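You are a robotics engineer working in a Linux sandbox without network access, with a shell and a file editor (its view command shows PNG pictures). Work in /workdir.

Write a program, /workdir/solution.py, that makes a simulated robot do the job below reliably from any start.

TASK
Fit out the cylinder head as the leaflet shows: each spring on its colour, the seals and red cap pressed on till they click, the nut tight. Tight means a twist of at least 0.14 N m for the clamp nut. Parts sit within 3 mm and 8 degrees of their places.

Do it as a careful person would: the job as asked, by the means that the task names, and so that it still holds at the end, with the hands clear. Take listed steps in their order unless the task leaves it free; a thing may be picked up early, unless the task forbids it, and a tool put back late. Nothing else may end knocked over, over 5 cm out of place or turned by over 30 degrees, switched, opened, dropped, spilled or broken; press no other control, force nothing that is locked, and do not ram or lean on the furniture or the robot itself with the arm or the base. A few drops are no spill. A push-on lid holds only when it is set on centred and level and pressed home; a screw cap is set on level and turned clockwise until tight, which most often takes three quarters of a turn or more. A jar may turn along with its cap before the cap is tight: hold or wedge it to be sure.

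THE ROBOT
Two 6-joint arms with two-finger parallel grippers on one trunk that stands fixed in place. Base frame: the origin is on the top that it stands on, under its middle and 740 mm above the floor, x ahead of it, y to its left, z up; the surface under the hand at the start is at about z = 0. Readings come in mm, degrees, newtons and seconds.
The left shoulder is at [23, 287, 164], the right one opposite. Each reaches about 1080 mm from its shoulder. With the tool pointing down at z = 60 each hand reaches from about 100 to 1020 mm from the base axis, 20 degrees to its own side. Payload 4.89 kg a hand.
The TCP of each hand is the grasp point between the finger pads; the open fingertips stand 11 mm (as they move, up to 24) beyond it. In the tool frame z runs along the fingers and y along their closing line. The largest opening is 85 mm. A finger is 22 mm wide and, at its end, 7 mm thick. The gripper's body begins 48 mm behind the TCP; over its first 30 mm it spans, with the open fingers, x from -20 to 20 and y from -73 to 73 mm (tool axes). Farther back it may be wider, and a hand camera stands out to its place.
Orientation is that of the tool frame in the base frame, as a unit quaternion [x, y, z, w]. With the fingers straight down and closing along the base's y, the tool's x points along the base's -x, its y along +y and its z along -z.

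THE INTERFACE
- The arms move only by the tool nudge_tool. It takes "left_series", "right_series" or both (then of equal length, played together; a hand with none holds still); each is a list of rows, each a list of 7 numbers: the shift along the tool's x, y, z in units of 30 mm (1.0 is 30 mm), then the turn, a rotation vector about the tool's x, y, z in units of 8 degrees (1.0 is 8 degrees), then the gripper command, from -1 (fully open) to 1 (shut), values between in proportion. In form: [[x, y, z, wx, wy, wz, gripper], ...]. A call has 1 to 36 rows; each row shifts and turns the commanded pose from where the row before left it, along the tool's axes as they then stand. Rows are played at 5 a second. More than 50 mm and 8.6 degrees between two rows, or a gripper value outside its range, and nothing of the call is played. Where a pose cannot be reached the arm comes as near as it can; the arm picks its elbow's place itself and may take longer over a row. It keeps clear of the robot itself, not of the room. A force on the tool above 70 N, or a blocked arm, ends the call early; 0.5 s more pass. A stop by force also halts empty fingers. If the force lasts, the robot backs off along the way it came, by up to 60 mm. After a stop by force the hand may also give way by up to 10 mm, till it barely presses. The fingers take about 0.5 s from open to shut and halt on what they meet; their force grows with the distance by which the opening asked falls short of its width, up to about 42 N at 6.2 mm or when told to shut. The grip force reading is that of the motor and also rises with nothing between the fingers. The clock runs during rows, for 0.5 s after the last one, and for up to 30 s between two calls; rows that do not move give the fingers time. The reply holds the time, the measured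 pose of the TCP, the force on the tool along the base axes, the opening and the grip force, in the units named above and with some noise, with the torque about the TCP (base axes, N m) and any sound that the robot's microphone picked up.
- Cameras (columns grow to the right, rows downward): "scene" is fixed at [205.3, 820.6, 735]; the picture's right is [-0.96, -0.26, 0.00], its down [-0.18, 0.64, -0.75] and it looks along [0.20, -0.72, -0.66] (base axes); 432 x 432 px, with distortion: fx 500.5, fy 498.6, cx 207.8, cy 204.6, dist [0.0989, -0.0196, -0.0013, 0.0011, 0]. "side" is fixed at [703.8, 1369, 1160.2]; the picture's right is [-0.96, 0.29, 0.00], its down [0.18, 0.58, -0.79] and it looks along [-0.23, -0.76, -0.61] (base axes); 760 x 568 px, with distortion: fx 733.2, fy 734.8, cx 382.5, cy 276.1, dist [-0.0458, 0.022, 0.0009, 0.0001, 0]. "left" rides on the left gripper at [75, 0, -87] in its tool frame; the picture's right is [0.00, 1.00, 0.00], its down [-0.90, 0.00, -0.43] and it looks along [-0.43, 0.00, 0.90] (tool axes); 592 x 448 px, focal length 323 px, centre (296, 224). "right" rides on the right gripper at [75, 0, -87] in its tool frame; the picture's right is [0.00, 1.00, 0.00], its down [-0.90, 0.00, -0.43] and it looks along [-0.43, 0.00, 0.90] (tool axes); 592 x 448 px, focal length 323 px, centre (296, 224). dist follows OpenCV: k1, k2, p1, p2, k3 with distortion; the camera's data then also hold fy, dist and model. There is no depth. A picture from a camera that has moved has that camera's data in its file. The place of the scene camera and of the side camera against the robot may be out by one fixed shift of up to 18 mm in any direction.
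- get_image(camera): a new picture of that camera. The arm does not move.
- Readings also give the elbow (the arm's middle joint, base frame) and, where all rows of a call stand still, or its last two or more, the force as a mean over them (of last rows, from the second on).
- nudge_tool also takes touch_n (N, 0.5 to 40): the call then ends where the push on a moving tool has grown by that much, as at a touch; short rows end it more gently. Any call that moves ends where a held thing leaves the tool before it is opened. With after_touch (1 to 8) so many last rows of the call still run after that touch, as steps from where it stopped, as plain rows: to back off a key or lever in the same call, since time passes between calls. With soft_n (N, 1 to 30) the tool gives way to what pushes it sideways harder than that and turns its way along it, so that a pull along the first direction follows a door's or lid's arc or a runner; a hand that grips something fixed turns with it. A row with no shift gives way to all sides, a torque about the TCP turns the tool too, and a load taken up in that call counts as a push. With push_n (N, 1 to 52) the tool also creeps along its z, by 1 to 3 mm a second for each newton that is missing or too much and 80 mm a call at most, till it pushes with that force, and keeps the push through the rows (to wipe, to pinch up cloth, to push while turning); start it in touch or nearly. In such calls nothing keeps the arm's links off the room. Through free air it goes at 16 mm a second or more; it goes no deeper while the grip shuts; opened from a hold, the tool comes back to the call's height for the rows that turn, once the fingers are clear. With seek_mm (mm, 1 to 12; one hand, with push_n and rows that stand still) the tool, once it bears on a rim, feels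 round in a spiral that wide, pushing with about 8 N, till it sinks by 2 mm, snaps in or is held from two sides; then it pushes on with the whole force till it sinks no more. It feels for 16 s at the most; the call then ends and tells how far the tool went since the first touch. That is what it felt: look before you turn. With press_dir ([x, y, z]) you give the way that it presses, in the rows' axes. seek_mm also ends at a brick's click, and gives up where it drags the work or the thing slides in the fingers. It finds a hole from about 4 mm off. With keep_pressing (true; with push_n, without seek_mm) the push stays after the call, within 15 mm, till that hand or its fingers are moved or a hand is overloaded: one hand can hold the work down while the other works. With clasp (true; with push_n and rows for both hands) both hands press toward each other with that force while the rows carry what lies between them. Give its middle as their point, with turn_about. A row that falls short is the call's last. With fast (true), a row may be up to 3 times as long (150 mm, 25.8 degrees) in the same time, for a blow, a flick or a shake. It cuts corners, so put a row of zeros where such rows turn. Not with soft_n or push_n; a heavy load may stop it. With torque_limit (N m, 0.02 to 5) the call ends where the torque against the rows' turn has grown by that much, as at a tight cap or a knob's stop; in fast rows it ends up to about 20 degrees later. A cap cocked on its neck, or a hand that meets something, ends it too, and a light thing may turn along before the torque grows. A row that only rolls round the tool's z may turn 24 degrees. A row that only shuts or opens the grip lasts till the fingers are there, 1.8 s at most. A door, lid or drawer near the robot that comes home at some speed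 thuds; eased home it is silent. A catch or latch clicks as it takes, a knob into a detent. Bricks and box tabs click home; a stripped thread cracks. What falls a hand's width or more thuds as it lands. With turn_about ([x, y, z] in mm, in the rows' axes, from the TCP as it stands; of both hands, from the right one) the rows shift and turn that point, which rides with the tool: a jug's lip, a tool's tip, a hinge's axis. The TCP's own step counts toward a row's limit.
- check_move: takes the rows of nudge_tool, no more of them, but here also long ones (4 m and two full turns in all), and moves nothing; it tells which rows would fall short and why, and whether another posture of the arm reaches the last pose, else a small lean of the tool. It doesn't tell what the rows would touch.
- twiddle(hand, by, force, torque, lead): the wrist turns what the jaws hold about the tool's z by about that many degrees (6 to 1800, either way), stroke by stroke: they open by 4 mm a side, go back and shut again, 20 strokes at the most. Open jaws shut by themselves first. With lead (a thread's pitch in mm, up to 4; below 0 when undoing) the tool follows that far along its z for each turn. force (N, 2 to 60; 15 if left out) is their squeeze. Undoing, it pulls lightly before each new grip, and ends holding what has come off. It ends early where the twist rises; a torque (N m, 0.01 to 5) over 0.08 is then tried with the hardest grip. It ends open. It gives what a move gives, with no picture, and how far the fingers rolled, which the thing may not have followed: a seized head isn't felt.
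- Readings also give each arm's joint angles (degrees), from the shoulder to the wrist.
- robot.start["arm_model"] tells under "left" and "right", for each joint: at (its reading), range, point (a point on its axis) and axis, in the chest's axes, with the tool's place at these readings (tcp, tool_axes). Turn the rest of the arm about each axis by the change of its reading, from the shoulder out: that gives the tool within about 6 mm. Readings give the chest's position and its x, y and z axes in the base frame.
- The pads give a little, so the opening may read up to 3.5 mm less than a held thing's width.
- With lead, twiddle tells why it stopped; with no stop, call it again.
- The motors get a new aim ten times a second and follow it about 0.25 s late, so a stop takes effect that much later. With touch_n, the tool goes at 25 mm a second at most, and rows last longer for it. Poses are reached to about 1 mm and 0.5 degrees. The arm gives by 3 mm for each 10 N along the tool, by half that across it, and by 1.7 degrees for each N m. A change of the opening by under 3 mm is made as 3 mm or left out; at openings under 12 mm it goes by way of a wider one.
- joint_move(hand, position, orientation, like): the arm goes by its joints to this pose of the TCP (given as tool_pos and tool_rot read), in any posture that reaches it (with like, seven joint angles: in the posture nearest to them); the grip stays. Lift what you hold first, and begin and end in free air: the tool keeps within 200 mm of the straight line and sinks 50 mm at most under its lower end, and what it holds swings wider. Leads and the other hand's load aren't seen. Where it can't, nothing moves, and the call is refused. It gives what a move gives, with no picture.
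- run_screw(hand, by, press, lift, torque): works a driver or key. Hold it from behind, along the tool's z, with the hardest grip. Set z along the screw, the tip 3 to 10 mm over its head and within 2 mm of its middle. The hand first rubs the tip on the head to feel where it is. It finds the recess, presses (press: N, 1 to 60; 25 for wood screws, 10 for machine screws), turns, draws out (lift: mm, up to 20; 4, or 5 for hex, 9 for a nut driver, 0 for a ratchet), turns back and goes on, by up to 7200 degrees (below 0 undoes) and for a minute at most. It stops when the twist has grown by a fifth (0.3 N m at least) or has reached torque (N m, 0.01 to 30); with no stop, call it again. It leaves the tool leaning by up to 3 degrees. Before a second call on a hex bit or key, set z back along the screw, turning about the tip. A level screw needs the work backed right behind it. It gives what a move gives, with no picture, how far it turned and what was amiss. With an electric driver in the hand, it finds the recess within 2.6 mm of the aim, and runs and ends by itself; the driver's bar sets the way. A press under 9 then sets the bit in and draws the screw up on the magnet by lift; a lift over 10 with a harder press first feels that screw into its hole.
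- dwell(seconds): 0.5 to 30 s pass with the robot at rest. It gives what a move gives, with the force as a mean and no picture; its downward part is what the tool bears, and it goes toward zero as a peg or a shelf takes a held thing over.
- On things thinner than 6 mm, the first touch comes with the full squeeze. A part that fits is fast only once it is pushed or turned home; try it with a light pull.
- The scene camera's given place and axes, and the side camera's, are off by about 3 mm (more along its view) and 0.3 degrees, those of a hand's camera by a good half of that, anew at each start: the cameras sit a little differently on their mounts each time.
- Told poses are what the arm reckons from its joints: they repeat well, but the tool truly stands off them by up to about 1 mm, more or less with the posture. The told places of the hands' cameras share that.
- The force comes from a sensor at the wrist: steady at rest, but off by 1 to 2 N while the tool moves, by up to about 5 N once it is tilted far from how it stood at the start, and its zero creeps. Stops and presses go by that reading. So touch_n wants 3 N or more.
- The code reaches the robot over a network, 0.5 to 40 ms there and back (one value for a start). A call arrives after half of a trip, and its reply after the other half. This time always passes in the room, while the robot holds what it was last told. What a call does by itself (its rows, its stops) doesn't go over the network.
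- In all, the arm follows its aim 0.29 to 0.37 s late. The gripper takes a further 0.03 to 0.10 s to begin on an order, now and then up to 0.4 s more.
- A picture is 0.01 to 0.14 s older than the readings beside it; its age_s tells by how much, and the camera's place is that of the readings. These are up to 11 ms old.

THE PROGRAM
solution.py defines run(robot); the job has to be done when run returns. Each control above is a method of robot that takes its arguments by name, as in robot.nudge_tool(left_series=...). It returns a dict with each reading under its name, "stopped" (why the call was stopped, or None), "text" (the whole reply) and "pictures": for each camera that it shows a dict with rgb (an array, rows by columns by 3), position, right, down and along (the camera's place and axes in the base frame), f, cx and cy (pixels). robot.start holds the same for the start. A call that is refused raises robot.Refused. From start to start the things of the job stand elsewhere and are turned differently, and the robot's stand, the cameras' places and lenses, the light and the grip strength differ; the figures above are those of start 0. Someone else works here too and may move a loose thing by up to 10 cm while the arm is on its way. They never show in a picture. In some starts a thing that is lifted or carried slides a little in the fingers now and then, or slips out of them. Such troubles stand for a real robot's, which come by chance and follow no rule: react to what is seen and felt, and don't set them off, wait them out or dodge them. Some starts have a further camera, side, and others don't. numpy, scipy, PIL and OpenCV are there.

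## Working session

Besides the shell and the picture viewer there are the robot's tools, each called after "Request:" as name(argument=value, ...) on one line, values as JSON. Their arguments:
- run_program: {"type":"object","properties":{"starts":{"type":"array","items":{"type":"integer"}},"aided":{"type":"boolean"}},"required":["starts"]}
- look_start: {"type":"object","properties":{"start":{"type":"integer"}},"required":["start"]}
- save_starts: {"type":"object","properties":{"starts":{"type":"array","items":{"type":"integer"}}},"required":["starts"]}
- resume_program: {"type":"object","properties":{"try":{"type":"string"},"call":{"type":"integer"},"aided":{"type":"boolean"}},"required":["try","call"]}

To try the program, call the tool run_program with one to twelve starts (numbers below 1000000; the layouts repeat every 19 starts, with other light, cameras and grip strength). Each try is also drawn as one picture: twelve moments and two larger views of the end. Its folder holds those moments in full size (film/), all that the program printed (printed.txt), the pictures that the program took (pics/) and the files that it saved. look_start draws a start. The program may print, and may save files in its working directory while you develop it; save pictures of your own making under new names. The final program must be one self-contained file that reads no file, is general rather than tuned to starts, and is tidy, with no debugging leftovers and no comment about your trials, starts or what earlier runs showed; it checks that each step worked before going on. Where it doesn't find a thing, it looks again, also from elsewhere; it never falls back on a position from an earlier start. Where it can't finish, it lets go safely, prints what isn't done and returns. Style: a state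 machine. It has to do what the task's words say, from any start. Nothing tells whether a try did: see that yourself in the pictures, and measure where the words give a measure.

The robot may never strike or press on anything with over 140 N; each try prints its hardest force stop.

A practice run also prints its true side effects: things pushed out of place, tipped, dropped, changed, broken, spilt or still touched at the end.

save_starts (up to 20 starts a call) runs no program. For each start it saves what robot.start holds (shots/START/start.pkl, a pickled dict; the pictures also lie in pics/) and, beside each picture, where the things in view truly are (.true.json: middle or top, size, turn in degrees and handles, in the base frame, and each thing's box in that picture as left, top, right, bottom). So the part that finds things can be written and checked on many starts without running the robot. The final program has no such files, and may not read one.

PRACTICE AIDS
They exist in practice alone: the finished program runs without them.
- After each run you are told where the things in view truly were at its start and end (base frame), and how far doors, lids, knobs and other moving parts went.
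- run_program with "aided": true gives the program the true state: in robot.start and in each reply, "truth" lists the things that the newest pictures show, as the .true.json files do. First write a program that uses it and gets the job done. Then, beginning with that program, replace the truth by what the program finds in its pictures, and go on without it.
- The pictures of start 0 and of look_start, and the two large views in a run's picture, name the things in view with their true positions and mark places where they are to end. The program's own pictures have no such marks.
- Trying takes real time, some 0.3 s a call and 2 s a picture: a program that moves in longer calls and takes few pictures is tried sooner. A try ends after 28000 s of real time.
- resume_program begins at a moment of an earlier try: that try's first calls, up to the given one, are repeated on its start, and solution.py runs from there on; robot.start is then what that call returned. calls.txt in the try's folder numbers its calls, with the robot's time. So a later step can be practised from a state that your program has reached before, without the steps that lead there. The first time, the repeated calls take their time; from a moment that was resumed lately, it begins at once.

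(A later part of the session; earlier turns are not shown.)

```bash
cd /workdir; ls; ls src dev; wc -l src/*.py; cat dev/build.py; cat dev/devtail.py
```

```text
dev
pics
runs
shots
solution.py
src
start0
dev:
ba.py
ba2.py
base.py
brief.py
build.py
cal.py
cam.py
collect_run.py
data.py
det.py
devtail.py
drop.py
e0.npy
e_left_a.npy
e_left_b.npy
e_right_a.npy
e_right_b.npy
ed.py
fine.py
inject.py
lay.py
lib.py
logs.py
m1.py
m2.py
m3.py
m4.py
maptest.py
mk.sh
mont.py
mounts014.pkl
odd.py
reach.py
reach_lib.py
rec.py
rec2.py
rests.py
scenes.png
show.py
skip.py
spr.py
src_v1
src_v2
src_v3
stray.py
t1.py
turn.py
v.png
v2.png

src:
a_geom.py
b_model.py
c_see.py
d_hand.py
e_bench.py
f_plan.py
g_job.py
   68 src/a_geom.py
  108 src/b_model.py
  386 src/c_see.py
  168 src/d_hand.py
  167 src/e_bench.py
  197 src/f_plan.py
  471 src/g_job.py
 1565 total
import sys,glob,re
s=''.join(open(f).read() for f in sorted(glob.glob('/workdir/src/*.py')))
if len(sys.argv)>1 and sys.argv[1]=='final':
    s=''.join(l for l in s.splitlines(True) if not l.strip().startswith('dbg('))
else:
    s+=open('/workdir/dev/devtail.py').read()
    if len(sys.argv)>1: s+=open(sys.argv[1]).read()
compile(s,'s','exec'); open('/workdir/solution.py','w').write(s)


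import pickle, traceback
np.set_printoptions(precision=2, suppress=True, linewidth=250)
LOG = []
_out = open("dbg.txt", "w")
def dbg(*a):
    print(len(CALLS), *[round(float(x), 2) if isinstance(x, (float, np.floating)) else x for x in a], file=_out, flush=True)
CALLS = []
class Rec:
    def __init__(s, robot): s.r, s.start, s.Refused = robot, robot.start, robot.Refused
    def __getattr__(s, n):
        def f(**k):
            r = getattr(s.r, n)(**k); CALLS.append(n)
            if r.get("stopped") and "as much as was asked" not in r["stopped"]: dbg("   stopped:", n, r["stopped"][:200], r["left_tool_pos"], r["right_tool_pos"])
            if r.get("heard"): dbg("   heard:", r["heard"])
            if n == "get_image": s.truth = r.get("truth")
            return r
        return f
_look = Hand.look
def look(self):
    v = _look(self)
    LOG.append(dict(n=len(CALLS), side=self.side, told=v.told, tcp=v.tcp, R=self.frame, w=float(self.read("opening")), fingers=v.fingers, cam=self.camera.__dict__, truth=self.robot.truth))
    return v
Hand.look = look
_print = print
def print(*a, **k):
    _print(*a, **k)
    if "file" not in k: dbg("PRINT", *a)
def run(robot):
    try:
        Job(Rec(robot)).run()
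    finally:
        pickle.dump(LOG, open("log.pkl", "wb"))
```

```bash
cd /workdir; cat src/g*.py
```

```text
# ---------------------------------------------------------------- the job

SWEEP = [(430, 400, 0), (270, 400, -20), (270, 130, -20), (430, 130, 0)]
CALIBRATION = [(0, -40, SAFE_Z, 0), (30, 30, SAFE_Z, 130), (-30, 30, SAFE_Z, -130),
               (0, -25, 195, -130), (0, 25, 195, 130), (0, 0, 195, 0)]
LOOKOUTS = ([pose((x, y), SAFE_Z, 0, pitch) for x, pitch in ((270, -20), (440, 0))
             for y in (-510, -310, -100, 100, 310, 510)]
            + [pose((560, y), SAFE_Z, 0, -12) for y in (-330, -110, 110, 330)]
            + [pose((160, y), SAFE_Z, 0, -35) for y in (-160, 160)])
RING = [(-140, 150), (-70, 150), (0, 150), (0, 0), (70, 150), (140, 150)]
NUT_TORQUE, NUT_PITCH = 0.23, 1.5
PRESS_FORCES = (20, 30, 40, 50)
TRIES_PER_STEP = 24


class Job:
    """The state machine: each state is a method that returns the next one."""

    def __init__(self, robot):
        self.robot = robot
        self.hands = [Hand(robot, "left"), Hand(robot, "right")]
        self.hand = self.hands[0]
        self.bench = Bench([hand.base for hand in self.hands])
        self.steps = list(STEPS)
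        self.part = self.grasp = self.held = self.aim = self.turn = None
        self.surveyed = self.searched = self.on_head = False
        self.blocked = []
        self.tries = self.fastenings = 0

    def run(self):
        state = self.survey
        while state and self.tries < TRIES_PER_STEP + 5:
            try:
                dbg("state", state.__name__, self.steps[0].kind.name if self.steps else "")
                state = state()
            except (Setback, self.robot.Refused) as setback:
                print(f"Setback: {setback}")
                self.tries += 1
                state = self.recover
        for step in self.steps:
            print(f"Not done: {step.kind.name}")

    # ---- helpers

    def travel(self, goal):
        self.hand.follow(plan_route(self.bench, self.hand, goal, self.held))

    def park(self):
        self.hand.width = OPEN
        self.hand.slide(at_height(self.hand.at, SAFE_Z), 42)
        self.hand.follow(self.hand.route(self.hand.at, pose((430, 520 * self.hand.sign), SAFE_Z, 0)))

    def use(self, hand):
        if hand is not self.hand:
            self.park()
            self.hand = hand

    def hand_for(self, xy):
        return min(self.hands, key=lambda hand: distance(hand.base, xy))

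    def look_from(self, at):
        self.travel(at)
        return self.hand.look()

    def hold(self, part):
        hand = self.hand
        self.held = Held(part.kind, (part.foot - hand.position) @ hand.frame, hand.frame.T @ part.axes)

    def held_foot(self):
        return self.hand.position + self.hand.frame @ self.held.foot

    def let_go(self, play):
        self.held = None
        self.hand.grip(self.hand.read("opening") + play)

    def fitting_turn(self):
        """The hand's yaw from that of the head: square to it, so that the fingers pass between the valves."""
        head = self.bench.head
        if self.held.kind is CLAMP:
            return -self.held.yaw
        return 180 * round((self.hand.heading(pose(head, 0, 0)) - head[2]) / 180)

    def over_aim(self, tip_z, opening):
        """The upright pose over the place being worked on, with the fingertips at this height."""
        return pose(self.aim, tip_z + tip_length(opening), self.bench.head[2] + self.turn)

    def take_aim(self, view):
        """Measures the head anew, and with it the place where the step's part goes."""
        step = self.steps[0]
        head, share = fit_rims([view], HEAD_RIMS, [self.bench.head], (3, 1.5, 1))
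        if share < 0.25:
            head, share = fit_rims([view], HEAD_RIMS, [find_head(view)[1]], (3, 1.5, 1))
        dbg("head", head, share)
        if share < 0.25:
            raise Setback("the head is not seen")
        self.bench.head, self.aim = head, placed(step.spot, head)
        if step.kind in (CLAMP, CAP):
            top = measure_part(view, Part(INJECTOR, head, level=INJECTOR_SEAT_Z))
            dbg("injector top", None if top is None else top.place - head)
            if top:
                self.aim += (top.place - head)[:2] * (0.5 if step.kind is CLAMP else 1)

    def plan(self):
        """Plans a grasp of the chosen part with either hand, or else of a neighbour that is in its way."""
        by_distance = sorted(self.bench.parts, key=lambda part: distance(part.place, self.part.place))
        neighbours = [part for part in by_distance if 1 < distance(part.place, self.part.place) < 80]
        hands = sorted(self.hands, key=lambda hand: hand is not self.hand)
        for part, hand in itertools.product([self.part] + neighbours, hands):
            self.use(hand)
            self.grasp = plan_grasp(self.bench, hand, part, self.blocked)
            dbg("plan", part.kind.name, part.place, part.tilt, self.grasp)
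            if self.grasp:
                self.part = part
                return
        self.bench.forget(self.part)
        self.blocked = []
        raise Setback(f"the {self.part.kind.name} is out of reach")

    def measure(self, view):
        """The chosen part as this close view shows it, or None if it is not there."""
        guess = self.part
        for part in self.bench.note_parts(view):
            if part.kind is guess.kind and distance(part.place, guess.place) < 15:
                guess = guess._replace(place=np.r_[part.place[:2], guess.place[2]])
        if guess.level == HOLDER_FLOOR_Z:
            return measure_part(view, guess)
        part = recognise(view, guess, 8)
        dbg("recognised", part.tilt, part.place, part.quality)
        if part.quality < 0.45:
            return None
        exact = measure_part(view, part) if part.tilt == UPRIGHT else None
        return exact if exact or part.kind is CLAMP else part._replace(quality=1.0)

    def all_found(self):
        kind = self.steps[0].kind
        return len(self.bench.of_kind(kind)) >= sum(step.kind is kind for step in self.steps)

    def search_around(self, centre):
        """Looks at a place from all sides, for a part that has come to rest on or against something."""
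        self.use(self.hand_for(centre))
        heading, views = self.hand.heading(pose(centre, 0, 0)), []
        for twist, back in RING:
            with contextlib.suppress(NoWay):
                views.append(self.look_from(pose(centre - back * unit(heading + twist), 290, heading + twist)))
        part = self.bench.find_stray(views, self.steps[0].kind, centre) if len(views) > 2 else None
        dbg("stray", len(views), *([part.tilt, part.middle, part.place[2], part.quality] if part else []))
        if part and part.quality > 0.4:
            self.bench.put(part)

    def press_home(self):
        for force in PRESS_FORCES:
            if not self.hand.clicked:
                self.hand.push(force)

    def turn_nut(self, degrees):
        hand = self.hand
        hand.reply = self.robot.twiddle(hand=hand.side, by=degrees, force=20, torque=NUT_TORQUE,
                                        lead=NUT_PITCH * np.sign(degrees).item())
        dbg("twiddled", hand.at, hand.reply["stopped"], hand.reply.get("fingers rolled"), hand.read("opening"))
        hand.width = NUT.width + 10

    def step_done(self):
        self.bench.note_fitted(self.steps.pop(0))
        self.tries, self.on_head, self.blocked = 0, False, []
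        return self.choose

    # ---- states

    def survey(self):
        """Looks over the bench with both hands, and finds the head, the parts and what is in the way."""
        for hand in self.hands:
            hand.slide(at_height(hand.at, SAFE_Z))
        for self.hand in self.hands:
            self.park()
        views = []
        for hand in self.hands[::-1]:
            self.use(hand)
            for x, y, pitch in SWEEP:
                hand.follow(hand.route(hand.at, pose((x, y * hand.sign), SAFE_Z, 0, pitch)))
                views.append(hand.look())
            hand.camera.mat = commonest_colour([view.rgb for view in views[-len(SWEEP):]])
        self.bench.head = max((find_head(view) for view in views), key=lambda find: find[0])[1]
        for hand in self.hands:
            self.use(hand)
            views += self.calibrate()
        holders = [part for view in views for part in spot_parts(view) if part.kind is HOLDER]
        self.bench.holder = max(holders, key=lambda part: part.quality, default=None)
        self.bench.expect_injector()
        self.bench.note_mat(views)
        for view in views:
            self.bench.note_parts(view)
        dbg("parts", len(self.bench.parts))
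        self.surveyed = True
        return self.choose

    def calibrate(self):
        """Fits the head's place and the camera's mount to several views of the head."""
        hand, views, guesses = self.hand, [], []
        for x, y, z, twist in CALIBRATION:
            at = pose(self.bench.head[:2] + (x, y), z, 0)
            at[3] = hand.heading(at) + twist
            hand.follow(hand.route(hand.at, at))
            views.append(hand.look())
            score, guess = find_head(views[-1])
            if score < 0.4:
                raise Setback("the head is not seen")
            guesses.append(fit_rims(views[-1:], HEAD_RIMS, [guess], (3, 2.5))[0])
        self.bench.head, share = fit_rims(views, HEAD_RIMS, guesses, (3, 1.5, 1), calibrate=True)
        dbg("calibrated", hand.side, self.bench.head, share, hand.camera.mount)
        if share < 0.5:
            raise Setback("the views of the head do not agree")
        return views

    def choose(self):
        """Chooses the part for the next step, and the hand nearest to it."""
        self.tries += 1
        if not self.steps or self.tries > TRIES_PER_STEP:
            return self.finish
        parts = self.bench.of_kind(self.steps[0].kind)
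        if not parts or not (self.all_found() or self.searched):
            return self.search
        self.part = max(parts, key=lambda part: (part.level, part.quality))
        self.use(self.hand_for(self.part.place))
        return self.inspect

    def search(self):
        """Looks for a missing part: close by, on the head, and then all over the bench."""
        kind, start = self.steps[0].kind, self.hand.position
        self.hand.width, self.searched = OPEN, True
        lookouts = [at_height(self.hand.at, SAFE_Z)] + sorted(LOOKOUTS, key=lambda at: distance(at, start))
        for count, at in enumerate(lookouts):
            self.use(self.hand_for(at) if count else self.hand)
            with contextlib.suppress(NoWay):
                self.bench.note_parts(self.look_from(at), missing=kind)
            if count == 3 and not self.all_found():
                self.search_around(self.bench.head[:2])
            if count == 6 and not self.all_found():
                self.search_around(self.part.place[:2] if self.part else start[:2])
            if self.all_found():
                return self.choose
        if kind is INJECTOR:
            self.bench.expect_injector()
        self.tries += TRIES_PER_STEP // 4
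        return self.choose

    def inspect(self):
        """Looks at the part from where the hand will come down on it, till plan and picture agree."""
        looks = []
        while True:
            self.plan()
            ready = backed(self.grasp.at, 75 if self.part.level else LOOK_BACK)
            if self.part.stray or len(looks) > 3 or looks and distance(ready, looks[-1]) < 8:
                return self.pick
            looks.append(ready)
            self.hand.width = OPEN
            part = self.measure(self.look_from(ready))
            self.bench.forget(self.part)
            if part is None:
                self.searched = False
                return self.choose
            self.part = part
            self.bench.put(part)

    def pick(self):
        hand, part, (at, width, opening, swing) = self.hand, self.part, self.grasp
        hand.width = opening
        self.travel(backed(at, 75 if part.level == HOLDER_FLOOR_Z else LOOK_BACK))
        hand.slide(backed(at, 60))
        hand.settle(backed(at, 60 if part.stray else 45), 0.5)
        if not hand.feel(at, 6):
            hand.settle(at, 0.3)
        elif np.linalg.norm(hand.position - at[:3]) > 2.5:
            if part.stray:
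                self.bench.forget(part)
            raise Setback(f"the fingers met something on the way to the {part.kind.name}")
        hand.grip(0)
        dbg("gripped", hand.position - at[:3], hand.read("opening"), hand.read("grip_force"), hand.read("wrist_force"))
        self.bench.forget(part)
        least, most = (width - 3.5, width + 3) if swing is None else (0.6 * width, width + 6) if swing else (9, opening)
        if not least < hand.read("opening") < most:
            raise Setback(f"the fingers did not close on the {part.kind.name}")
        if part.kind is CLAMP and width == CLAMP.width:
            part = part._replace(place=part.place - (0, 0, wrap(part.place[2] - at[3], 180)))
        if part.level == HOLDER_FLOOR_Z:
            self.bench.holder = Part(HOLDER, part.place)
        self.hold(part)
        if swing is None:
            self.held.foot[1] = 0
        hand.slide(backed(at, 65), 12)
        if swing is None and part.kind is self.steps[0].kind:
            return self.carry
        return self.stand_injector if part.kind is INJECTOR and swing != 0 else self.put_down

    def put_down(self):
        """Sets the held part on an open piece of the mat, turned as the grasp was meant to turn it."""
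        hand, held = self.hand, self.held
        at = plan_set_down(self.bench, hand, held, self.grasp.at[4] + (self.grasp.swing or 0))
        dbg("set down at", at)
        if at is None:
            raise Setback("there is no room to put a part down")
        self.travel(raised(backed(at, 35), 15))
        hand.slide(raised(at, 10))
        hand.feel(raised(at, -6), 4)
        dbg("put down", hand.at - at)
        self.bench.put(held.set_down(hand.at))
        self.let_go(14)
        hand.slide(backed(at, 40), 10)
        hand.slide(backed(at, LOOK_BACK))
        return self.choose

    def stand_injector(self):
        """Puts the injector, which can't stand by itself, back into its holder."""
        hand = self.hand
        at = plan_into_holder(self.bench, hand, self.held, self.grasp.at[4] + (self.grasp.swing or 0))
        dbg("into holder at", at)
        if at is None:
            raise Setback("the holder is out of reach")
        self.travel(raised(at, HOLDER.height + 20))
        hand.settle(raised(at, HOLDER.height + 5))
        hand.feel(raised(at, -6), 5)
        dbg("in holder", hand.at - at, hand.read("wrist_force"))
        if hand.position[2] > at[2] + 10:
            hand.push(10, seek_mm=8, press_dir=(-hand.frame[2]).tolist())
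            dbg("in holder", hand.at - at, hand.read("wrist_force"))
        self.let_go(16)
        self.bench.expect_injector()
        hand.slide(backed(hand.at, 100), 10)
        return self.choose

    def carry(self):
        """Brings the part over the head, to where the camera sees its place."""
        self.turn = self.fitting_turn()
        step, yaw = self.steps[0], self.bench.head[2] + self.turn
        on_injector = step.kind in (CLAMP, CAP)
        over = self.bench.head[:2] + 45 * unit(yaw) if on_injector else placed(step.spot, self.bench.head)
        self.take_aim(self.look_from(self.held.pose_for(over, 190 if on_injector else 165, yaw)))
        return self.insert

    def insert(self):
        """Lowers the part onto its guide by feel, and lets go once it is well on."""
        step, hand, held, yaw = self.steps[0], self.hand, self.held, self.bench.head[2] + self.turn
        hand.clicked = False
        hand.slide(held.pose_for(self.aim, self.held_foot()[2], yaw))
        hand.slide(held.pose_for(self.aim, step.entry_z + 12, yaw))
        hand.settle(held.pose_for(self.aim, step.entry_z + 12, yaw))
        self.on_head, self.fastenings = True, 0
        hand.feel(held.pose_for(self.aim, step.rest_z - 7, yaw), 6)
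        dbg("felt", self.held_foot() - (*self.aim, step.rest_z), hand.read("wrist_force"))
        if self.held_foot()[2] > step.rest_z + 3:
            hand.push(10, seek_mm=4)
            dbg("sought", self.held_foot() - (*self.aim, step.rest_z), hand.read("wrist_force"))
        if self.held_foot()[2] > min(step.rest_z + 8, step.entry_z - 1.5):
            raise Setback(f"the {step.kind.name} does not go on")
        self.let_go(10)
        hand.slide(raised(hand.at, 15), 8)
        return self.fasten

    def fasten(self):
        self.fastenings += 1
        if self.fastenings > 2:
            return self.take_off
        return {SEAL.name: self.press_seal, NUT.name: self.tighten}.get(self.steps[0].kind.name, self.check_seat)

    def press_seal(self):
        """Takes the seal by its neck and presses on its shoulder till it clicks."""
        step, hand = self.steps[0], self.hand
        widths = []
        for neck_z in (11, 12.5, 9):
            if hand.clicked:
                break
            at = self.over_aim(step.rest_z + neck_z, SEAL.width)
            hand.slide(raised(at, 8))
            hand.feel(at, 6)
            hand.settle(at, 0.4)
            hand.grip(0)
            dbg("neck", hand.position - at[:3], hand.read("opening"), hand.read("wrist_force"))
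            widths.append(hand.read("opening"))
            if widths[-1] > 12.5:
                self.press_home()
            hand.grip(SEAL.width + 10)
        hand.slide(self.over_aim(step.entry_z + 25, SEAL.width))
        if not hand.clicked:
            self.on_head = max(widths) > 12.5
            raise Setback("the seal does not click" if self.on_head else "no seal is on the valve")
        return self.step_done()

    def tighten(self):
        step, hand = self.steps[0], self.hand
        for turns in range(0, 14, 2):
            foot_z = max(step.rest_z - turns * NUT_PITCH, step.home_z + 1)
            hand.slide(self.over_aim(foot_z + 5, NUT.width))
            self.turn_nut(720)
            if "torque asked for" in str(hand.reply["stopped"]):
                hand.slide(raised(hand.at, 25), 8)
                return self.check_seat
        raise Setback("the nut does not come tight")

    def check_seat(self):
        """Feels with the fingertips whether the part's top is as high as it should be; presses the cap on."""
        step, hand = self.steps[0], self.hand
        home = self.over_aim(step.home_z + step.kind.height, step.straddle)
        hand.slide(at_height(hand.at, max(hand.position[2], home[2] + 18)))
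        hand.slide(raised(home, 18))
        hand.grip(step.straddle)
        hand.settle(raised(home, 18), 0.4)
        hand.feel(raised(home, -8), 6)
        dbg("top", True, hand.position - home[:3], hand.read("opening"))
        if step.kind is CAP and hand.position[2] > home[2] - 2.5:
            self.press_home()
            dbg("top pressed", hand.clicked, hand.position - home[:3], hand.read("wrist_force"))
        proud = hand.position[2] - home[2]
        hand.slide(raised(home, 25))
        if proud < -2.5:
            self.on_head = False
            raise Setback(f"no {step.kind.name} is in its place")
        if proud > 2.2 or step.kind is CAP and not hand.clicked:
            raise Setback(f"the {step.kind.name} is not home")
        return self.step_done()

    def take_off(self):
        """Takes a part that will not sit right off the head, to begin the step again."""
        step, hand, kind = self.steps[0], self.hand, self.steps[0].kind
        self.fastenings = 0
        at = self.over_aim(step.rest_z + kind.pinch_z - 2, kind.width)
        hand.grip(kind.width + 12)
        hand.slide(raised(at, 30))
        hand.feel(at, 6)
        if kind is NUT:
            self.turn_nut(-1800)
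        hand.grip(0)
        if abs(hand.read("opening") - kind.width) > 4.5:
            self.on_head = hand.read("opening") > kind.width
            raise Setback(f"the {kind.name} can't be taken off")
        self.hold(Part(kind, np.r_[self.aim, self.bench.head[2]], level=step.rest_z + hand.position[2] - at[2]))
        self.grasp = Grasp(at, kind.width, hand.width, None)
        if hand.feel(raised(hand.at, step.entry_z - step.rest_z + 10), 25):
            self.let_go(10)
            raise Setback(f"the {kind.name} is stuck")
        self.on_head = False
        return self.put_back

    def put_back(self):
        return self.stand_injector if self.held.kind is INJECTOR else self.put_down

    def recover(self):
        """Gets the hand clear after a setback, and goes on from what it still holds or has put on."""
        hand, holding = self.hand, self.held and self.hand.read("opening") > 8
        if self.grasp:
            self.blocked.append(self.grasp.at)
        if not holding:
            self.held = None
            hand.grip(max(hand.read("opening") + 8, 27))
        hand.slide(backed(hand.at, np.clip(240 - hand.position[2], 0, LOOK_BACK)))
        if holding:
            self.on_head = False
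            return self.put_back
        if self.tries > TRIES_PER_STEP:
            return self.finish
        if not self.surveyed:
            return self.survey
        self.searched = False
        return self.fasten if self.on_head else self.choose

    def finish(self):
        self.park()
        return None


def run(robot):
    Job(robot).run()
```

```bash
cd /workdir; cat src/a*.py src/b*.py src/d*.py
```

```text
import contextlib
import itertools
from collections import namedtuple
from functools import cached_property

import cv2
import numpy as np
from scipy.ndimage import gaussian_filter1d
from scipy.optimize import least_squares
from scipy.signal import correlate
from scipy.spatial.transform import Rotation

# ---------------------------------------------------------------- geometry

DOWN = np.diag([-1.0, 1.0, -1.0])
UP = np.array([0.0, 0.0, 1.0])


def wrap(angle, period=360.0):
    return (angle + period / 2) % period - period / 2


def unit(angle):
    return np.stack([np.cos(np.radians(angle)), np.sin(np.radians(angle))], -1)


def bearing(v):
    return float(np.degrees(np.arctan2(v[1], v[0])))


def turned(xy, angle):
    c, s = unit(angle)
    return np.asarray(xy, float) @ np.array([[c, s], [-s, c]])


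def distance(a, b):
    return float(np.hypot(a[0] - b[0], a[1] - b[1]))


def on_level(xy, z):
    xy = np.asarray(xy, float)
    return np.concatenate([xy, np.broadcast_to(z, xy.shape[:-1])[..., None]], -1)


def placed(local, place):
    """Points given in a thing's own axes, for the thing at place = (x, y, yaw)."""
    return place[:2] + turned(local, place[2])


def pose(xy, z, yaw, pitch=0.0):
    """A hand pose. At yaw 0 the camera looks ahead; pitch swings the fingers that way."""
    return np.array([xy[0], xy[1], z, yaw, pitch], float)


def axes(at):
    return Rotation.from_euler("ZY", [at[3], -at[4]], degrees=True).as_matrix() @ DOWN


def raised(at, dz):
    return at + [0, 0, dz, 0, 0]


def at_height(at, z):
    return np.r_[at[:2], z, at[3:]]


def backed(at, length):
    return at - np.r_[length * axes(at)[:, 2], 0, 0]

# ---------------------------------------------------------------- the parts

# A circular edge of a flat face; side is 1 where the face lies inside it, -1 for a hole.
Rim = namedtuple("Rim", "x y z radius side")
# A round piece of a part, standing at x along the part from height low to height high.
Drum = namedtuple("Drum", "radius low high paint bore x flats", defaults=(0, 0, False))
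# The fingers close on a part at the height pinch_z, where it has this width; rests are its stable tilts.
Kind = namedtuple("Kind", "name colour height width pinch_z rests drums top_rims")

UPRIGHT, LYING, INVERTED = 0, 90, 180

# Paints as red, green and blue, in multiples of the mat's.
GREEN, RED, BLUE, YELLOW = (0.55, 1.1, 0.68), (2.1, 0.38, 0.48), (0.55, 0.6, 1.3), (1.8, 1.15, 0.4)
STEEL, IRON, BLACK, DARK = (2.0, 1.6, 1.75), (0.85, 0.65, 0.73), (0.55, 0.43, 0.5), (0.25, 0.25, 0.25)
ORANGE, DULL_RED = (2.4, 1.2, 0.7), (1.2, 0.22, 0.28)

SPRING_RIMS = [Rim(0, 0, 44, 15.7, 1), Rim(0, 0, 44, 11.5, -1)]
BLUE_SPRING = Kind("blue spring", "blue", 44, 31, 27, (UPRIGHT, LYING),
                   [Drum(15.6, 0, 44, BLUE, 11.5)], SPRING_RIMS)
YELLOW_SPRING = Kind("yellow spring", "yellow", 44, 31, 27, (UPRIGHT, LYING),
                     [Drum(15.6, 0, 44, YELLOW, 11.5)], SPRING_RIMS)
SEAL = Kind("seal", "green", 15, 17, 7.5, (UPRIGHT, LYING + 4, INVERTED),
            [Drum(8.3, 0, 8.7, GREEN, 6.3), Drum(7, 8.7, 10, DARK), Drum(7.5, 11, 13, STEEL),
             Drum(7.1, 10, 15, GREEN, 4.6)], [Rim(0, 0, 15, 4.6, -1)])
SPRINGS = (BLUE_SPRING, YELLOW_SPRING)
RETAINER = Kind("retainer", "grey", 11, 31.5, 8, (UPRIGHT, LYING, INVERTED),
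                [Drum(15.3, 6, 11, IRON, 5.9), Drum(15.8, 6.2, 10.8, DARK), Drum(10.4, 0, 6, IRON, 5.9), Drum(11, 0.2, 6, DARK)],
                [Rim(0, 0, 11, 16.1, 1), Rim(0, 0, 11, 5.9, -1)])
INJECTOR = Kind("injector", "grey", 144, 14, 113, (LYING - 3,),
                [Drum(2.7, 0, 18, STEEL), Drum(9, 18, 91, BLACK), Drum(9.1, 47, 50.5, ORANGE),
                 Drum(13, 91, 100, STEEL), Drum(7, 100, 132, BLACK), Drum(5.5, 132, 144, STEEL)],
                [Rim(0, 0, 144, 5.5, 1)])
CLAMP = Kind("clamp", "grey", 10, 17.5, 7.5, (UPRIGHT,),
             [Drum(13, 0, 10, IRON, 8.25, 31), Drum(11.3, 0, 10, IRON, 6.25, -31)]
             + [Drum(8.5, 0, 10, IRON, 0, x) for x in range(-15, 16, 6)],
             [Rim(31, 0, 10, 8.25, -1), Rim(-31, 0, 10, 6.25, -1)])
NUT = Kind("nut", "grey", 13, 17, 8.5, (UPRIGHT, LYING + 8, INVERTED),
           [Drum(10.5, 0, 2, STEEL, 5.1), Drum(9.2, 2, 13, STEEL, 5.1, flats=True)], [Rim(0, 0, 13, 5.1, -1)])
CAP = Kind("cap", "red", 17, 18, 9, (UPRIGHT, LYING, INVERTED),
           [Drum(9, 0, 17, RED, 0), Drum(9.05, 12.8, 13.3, DULL_RED), Drum(8.9, -0.1, 0, RED, 6.3)],
           [Rim(0, 0, 17, 8.7, 1)])
HOLDER = Kind("holder", "pale blue", 48, 48, 0, (UPRIGHT,), [Drum(24, 0, 20, BLUE), Drum(16, 20, 48, BLUE)], [])
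KINDS = [SEAL, BLUE_SPRING, YELLOW_SPRING, RETAINER, INJECTOR, CLAMP, NUT, CAP, HOLDER]
HOLDER_FLOOR_Z = 4


def drum_circles(kind):
    """For each drum of a part, points on its two end circles, in the part's own axes."""
    circle = unit(np.arange(0, 360, 20))
    return np.array([np.vstack([on_level((drum.x, 0) + drum.radius * circle, z) for z in (drum.low, drum.high)])
                     for drum in kind.drums])


class Part(namedtuple("Part", "kind place tilt level quality", defaults=(UPRIGHT, 0.0, 1.0))):
    """A part at rest on the given level: place holds the x, y of its middle and its yaw."""

    @property
    def lying(self):
        return self.tilt not in (UPRIGHT, INVERTED)

    @property
    def stray(self):
        """Whether it is neither flat on the mat nor in the holder."""
        return self.level not in (0, HOLDER_FLOOR_Z)

    @cached_property
    def axes(self):
        return Rotation.from_euler("ZY", [self.place[2], self.tilt], degrees=True).as_matrix()

    @cached_property
    def foot(self):
        lowest = (drum_circles(self.kind) @ self.axes[2]).min()
        return np.r_[self.place[:2] - self.axes[:2, 2] * self.kind.height / 2, self.level - lowest]

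    @property
    def middle(self):
        return self.points(UP * self.kind.height / 2)

    def points(self, own):
        return self.foot + np.asarray(own, float) @ self.axes.T


# The cylinder head, in its own axes: the stud lies behind the injector bore, the blue rings left.
DECK_Z, DECK_HALF_SIZE, DECK_RIM_Z = 60.5, 76, 65
BLUE_VALVES = [(32, 35), (-32, 35)]
YELLOW_VALVES = [(32, -35), (-32, -35)]
VALVES = BLUE_VALVES + YELLOW_VALVES
BOLT_HOLES = [Rim(x, y, 68.7, 7.1, -1) for x in (-68, 68) for y in (-68, 68)]
HEAD_RIMS = BOLT_HOLES + [Rim(x, y, DECK_Z, 20.7, 1) for x, y in VALVES]
HEAD_HALF_SIZE = np.array([83, 89])
STUD = (-62, 0)
# What stands on the deck of the bare head, as upright cylinders: x, y, radius, top.
HEAD_POSTS = ([(*valve, 8.5, 106) for valve in VALVES] + [(hole.x, hole.y, 11, 69) for hole in BOLT_HOLES]
              + [(0, 0, 13, 81), (*STUD, 9, 136)])
INJECTOR_SEAT_Z = 10

# The heights of a part's foot where it meets its guide, where it comes to rest by itself, and where
# it is home; straddle is the opening at which the fingertips bear on its top.
Step = namedtuple("Step", "kind spot entry_z rest_z home_z straddle")
STEPS = ([Step(SEAL, valve, 106, 70.3, 69, None) for valve in VALVES]
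         + [Step(BLUE_SPRING, valve, 106, 60, 60, 21) for valve in BLUE_VALVES]
         + [Step(YELLOW_SPRING, valve, 106, 60, 60, 21) for valve in YELLOW_VALVES]
         + [Step(RETAINER, valve, 106, 98, 98, 16) for valve in VALVES]
         + [Step(INJECTOR, (0, 0), 81, INJECTOR_SEAT_Z, INJECTOR_SEAT_Z, 0),
            Step(CLAMP, (-31, 0), 154, 110, 110, 0),
            Step(NUT, STUD, 136, 129, 120, 13),
            Step(CAP, (0, 0), 154, 143.3, 142, 0)])

# ---------------------------------------------------------------- the hands

OPEN = 85.0
FINGER_HALF_WIDTH = 11.0
WRIST_BEHIND_TCP, WRIST_LINK, WRIST_OFFSET, WRIST_RADIUS = 242.0, 100.0, 134.0, 62.0
GIVE_PER_NEWTON = 0.4
MOST_ROWS, TURN_PER_ROW = 34, 7.5


class Setback(Exception):
    """A step did not work out."""


class NoWay(Setback):
    """The arm can't get to a pose; it has not moved."""


def tip_length(opening):
    """How far the fingertips stand beyond the TCP."""
    return np.interp(opening, [13, 29.5, 38.2, 51.2, 68.2, 85.3], [24.4, 23.7, 22.7, 20.8, 16.7, 10.9])


def gripper_points(opening):
    """Points on the gripper's skin, in tool axes."""
    tip, half = tip_length(opening), opening / 2
    slabs = [(tip, 11, half, half + 7), (tip - 7, 11, half, half + 13), (tip - 25, 11, half, half + 13),
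             (tip - 42, 14, half, half + 32), (-48, 20, 0, 73), (-75, 20, 0, 73), (-100, 38, 0, 38)]
    points = [(x, side * y, z) for z, depth, inner, outer in slabs for x in (-depth, 0, depth)
              for y in np.linspace(inner, outer, 2 + int((outer - inner) / 18)) for side in (-1, 1)]
    points += [(x, y, z) for x, z in ((-55, -85), (50, -85), (65, -85), (80, -85), (95, -75))
               for y in (-25, -12, 0, 12, 25)]
    points += [(*45 * unit(angle), -170) for angle in range(0, 360, 45)]
    return np.array(points, float)


class Hand:
    def __init__(self, robot, side):
        self.robot, self.side, self.reply = robot, side, robot.start
        self.sign = 1 if side == "left" else -1
        self.base = np.array(robot.start["arm_model"][side]["point"][0][:2])
        self.camera = Camera(robot.start["pictures"][side], self.position)
        self.width = OPEN
        self.clicked = False

    def read(self, name):
        return np.array(self.reply[f"{self.side}_{name}"], float)

    @property
    def position(self):
        return self.read("tool_pos")

    @property
    def frame(self):
        return Rotation.from_quat(self.read("tool_rot")).as_matrix()

    @property
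    def at(self):
        frame, position = self.frame, self.position
        yaw = bearing(frame[:, 1]) - 90
        return pose(position, position[2], yaw, bearing((-frame[2, 2], frame[:2, 2] @ unit(yaw))))

    def wrist(self, at):
        """Where the wrist stands over the bench at this pose, from the arm's base."""
        return (at[:3] - WRIST_BEHIND_TCP * axes(at)[:, 2])[:2] - self.base

    def heading(self, at):
        """The yaw at which the last joint is in the middle of its range."""
        wrist = self.wrist(at)
        return bearing(wrist) + self.sign * np.degrees(np.arcsin(min(1, WRIST_OFFSET / np.hypot(*wrist))))

    def wrist_joints(self, at):
        """The middles of the three wrist joints at this pose."""
        tool, across = axes(at)[:, 2], np.r_[unit(self.heading(at) + 90), 0]
        outer, link = at[:3] - WRIST_BEHIND_TCP * tool, np.cross(across, tool)
        middle = outer + WRIST_LINK * link / max(np.linalg.norm(link), 0.01)
        return np.array([outer, middle, middle + self.sign * WRIST_OFFSET * across])

    def unwound(self, at):
        """The same pose, its yaw counted so that turning to it keeps the last joint within its range."""
        heading = self.heading(at)
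        return np.r_[at[:3], heading + wrap(at[3] - heading), at[4]]

    def line(self, goal, step):
        """Poses on a straight line from where the hand is."""
        first, last = self.unwound(self.at), self.unwound(goal)
        change = last - first
        count = int(np.ceil(max(1, np.linalg.norm(change[:3]) / step, np.hypot(*change[3:]) / TURN_PER_ROW)))
        return list(np.linspace(first, last, count + 1)[1:])

    def route(self, start, goal, step=40.0, turn=TURN_PER_ROW):
        """Poses on an arc round the arm's base."""
        first, last = (np.r_[distance(at, self.base), bearing(at[:2] - self.base), self.unwound(at)[2:]]
                       for at in (start, goal))
        change = last - first
        length = np.linalg.norm([change[0], np.radians(change[1]) * max(first[0], last[0]), change[2]])
        count = int(np.ceil(max(1, length / step, np.hypot(*change[3:]) / turn)))
        return [pose(self.base + radius * unit(angle), *rest)
                for radius, angle, *rest in np.linspace(first, last, count + 1)[1:]]

    def drawn_in(self, at, radius):
        """This pose, moved towards the arm's base till it is no farther from it than radius."""
        return np.r_[self.base + (at[:2] - self.base) * min(1, radius / distance(at, self.base)), at[2:]]

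    def rows(self, path):
        position, frame, rows = self.position, self.frame, []
        for at in path:
            turn = Rotation.from_matrix(frame.T @ axes(at)).as_rotvec(degrees=True)
            rows.append(np.r_[(at[:3] - position) @ frame / 30, turn / 8, 1 - 2 * self.width / OPEN].tolist())
            position, frame = at[:3], axes(at)
        return rows

    def still_rows(self, count):
        return [[0.0] * 6 + [float(1 - 2 * self.width / OPEN)]] * count

    def send(self, rows, **options):
        self.reply = self.robot.nudge_tool(**{f"{self.side}_series": rows}, **options)
        self.clicked |= any(word in str(self.reply.get("heard")) for word in ("snap", "click"))
        return self.reply["stopped"]

    def reaches(self, path):
        sparse = path[::-(1 + len(path) // MOST_ROWS)][::-1]
        reply = self.robot.check_move(**{f"{self.side}_series": self.rows(sparse)})
        return "fall short" not in reply["text"]

    def follow(self, path):
        """Moves through free air."""
        for first in range(0, len(path), MOST_ROWS):
            if self.send(self.rows(path[first:first + MOST_ROWS]) + self.still_rows(1)):
                raise Setback(self.reply["stopped"].split(";")[0])
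        if 1.5 < np.linalg.norm(self.position - path[-1][:3]) < 25:
            self.send(self.rows(self.line(path[-1], 30)) + self.still_rows(1))
        if np.linalg.norm(self.position - path[-1][:3]) > 5:
            raise Setback(f"the {self.side} arm fell short of its goal")

    def slide(self, goal, step=30.0):
        """Moves through free air in a straight line."""
        self.follow(self.line(goal, step))

    def settle(self, goal, tolerance=0.25):
        for _ in range(5):
            if np.linalg.norm(self.position - goal[:3]) < tolerance:
                break
            self.slide(goal)

    def feel(self, goal, force):
        """Moves slowly in a straight line till the goal or a touch; tells whether it touched."""
        return bool(self.send(self.rows(self.line(goal, 5.0)), touch_n=force))

    def push(self, force, **options):
        """Presses along the tool, then eases off till it barely touches."""
        self.send(self.still_rows(4), push_n=force, **options)
        dbg("   pushed", force, self.read("wrist_force"), self.position, self.read("opening"))
        for _ in range(4):
            load = -self.read("wrist_force") @ self.frame[:, 2]
            if load > 4:
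                self.send(self.rows([backed(self.at, GIVE_PER_NEWTON * load)]) + self.still_rows(1))

    def grip(self, width):
        self.width = min(float(width), OPEN)
        self.send(self.still_rows(3))

    def look(self):
        picture = self.robot.get_image(camera=self.side)["pictures"][self.side]
        skin = gripper_points(self.read("opening"))
        fingers = [self.position + skin[(side * skin[:, 1] > 0) & (skin[:, 2] > -40)] @ self.frame.T
                   for side in (-1, 1)]
        return View(picture, self.position, self.camera, fingers)
```

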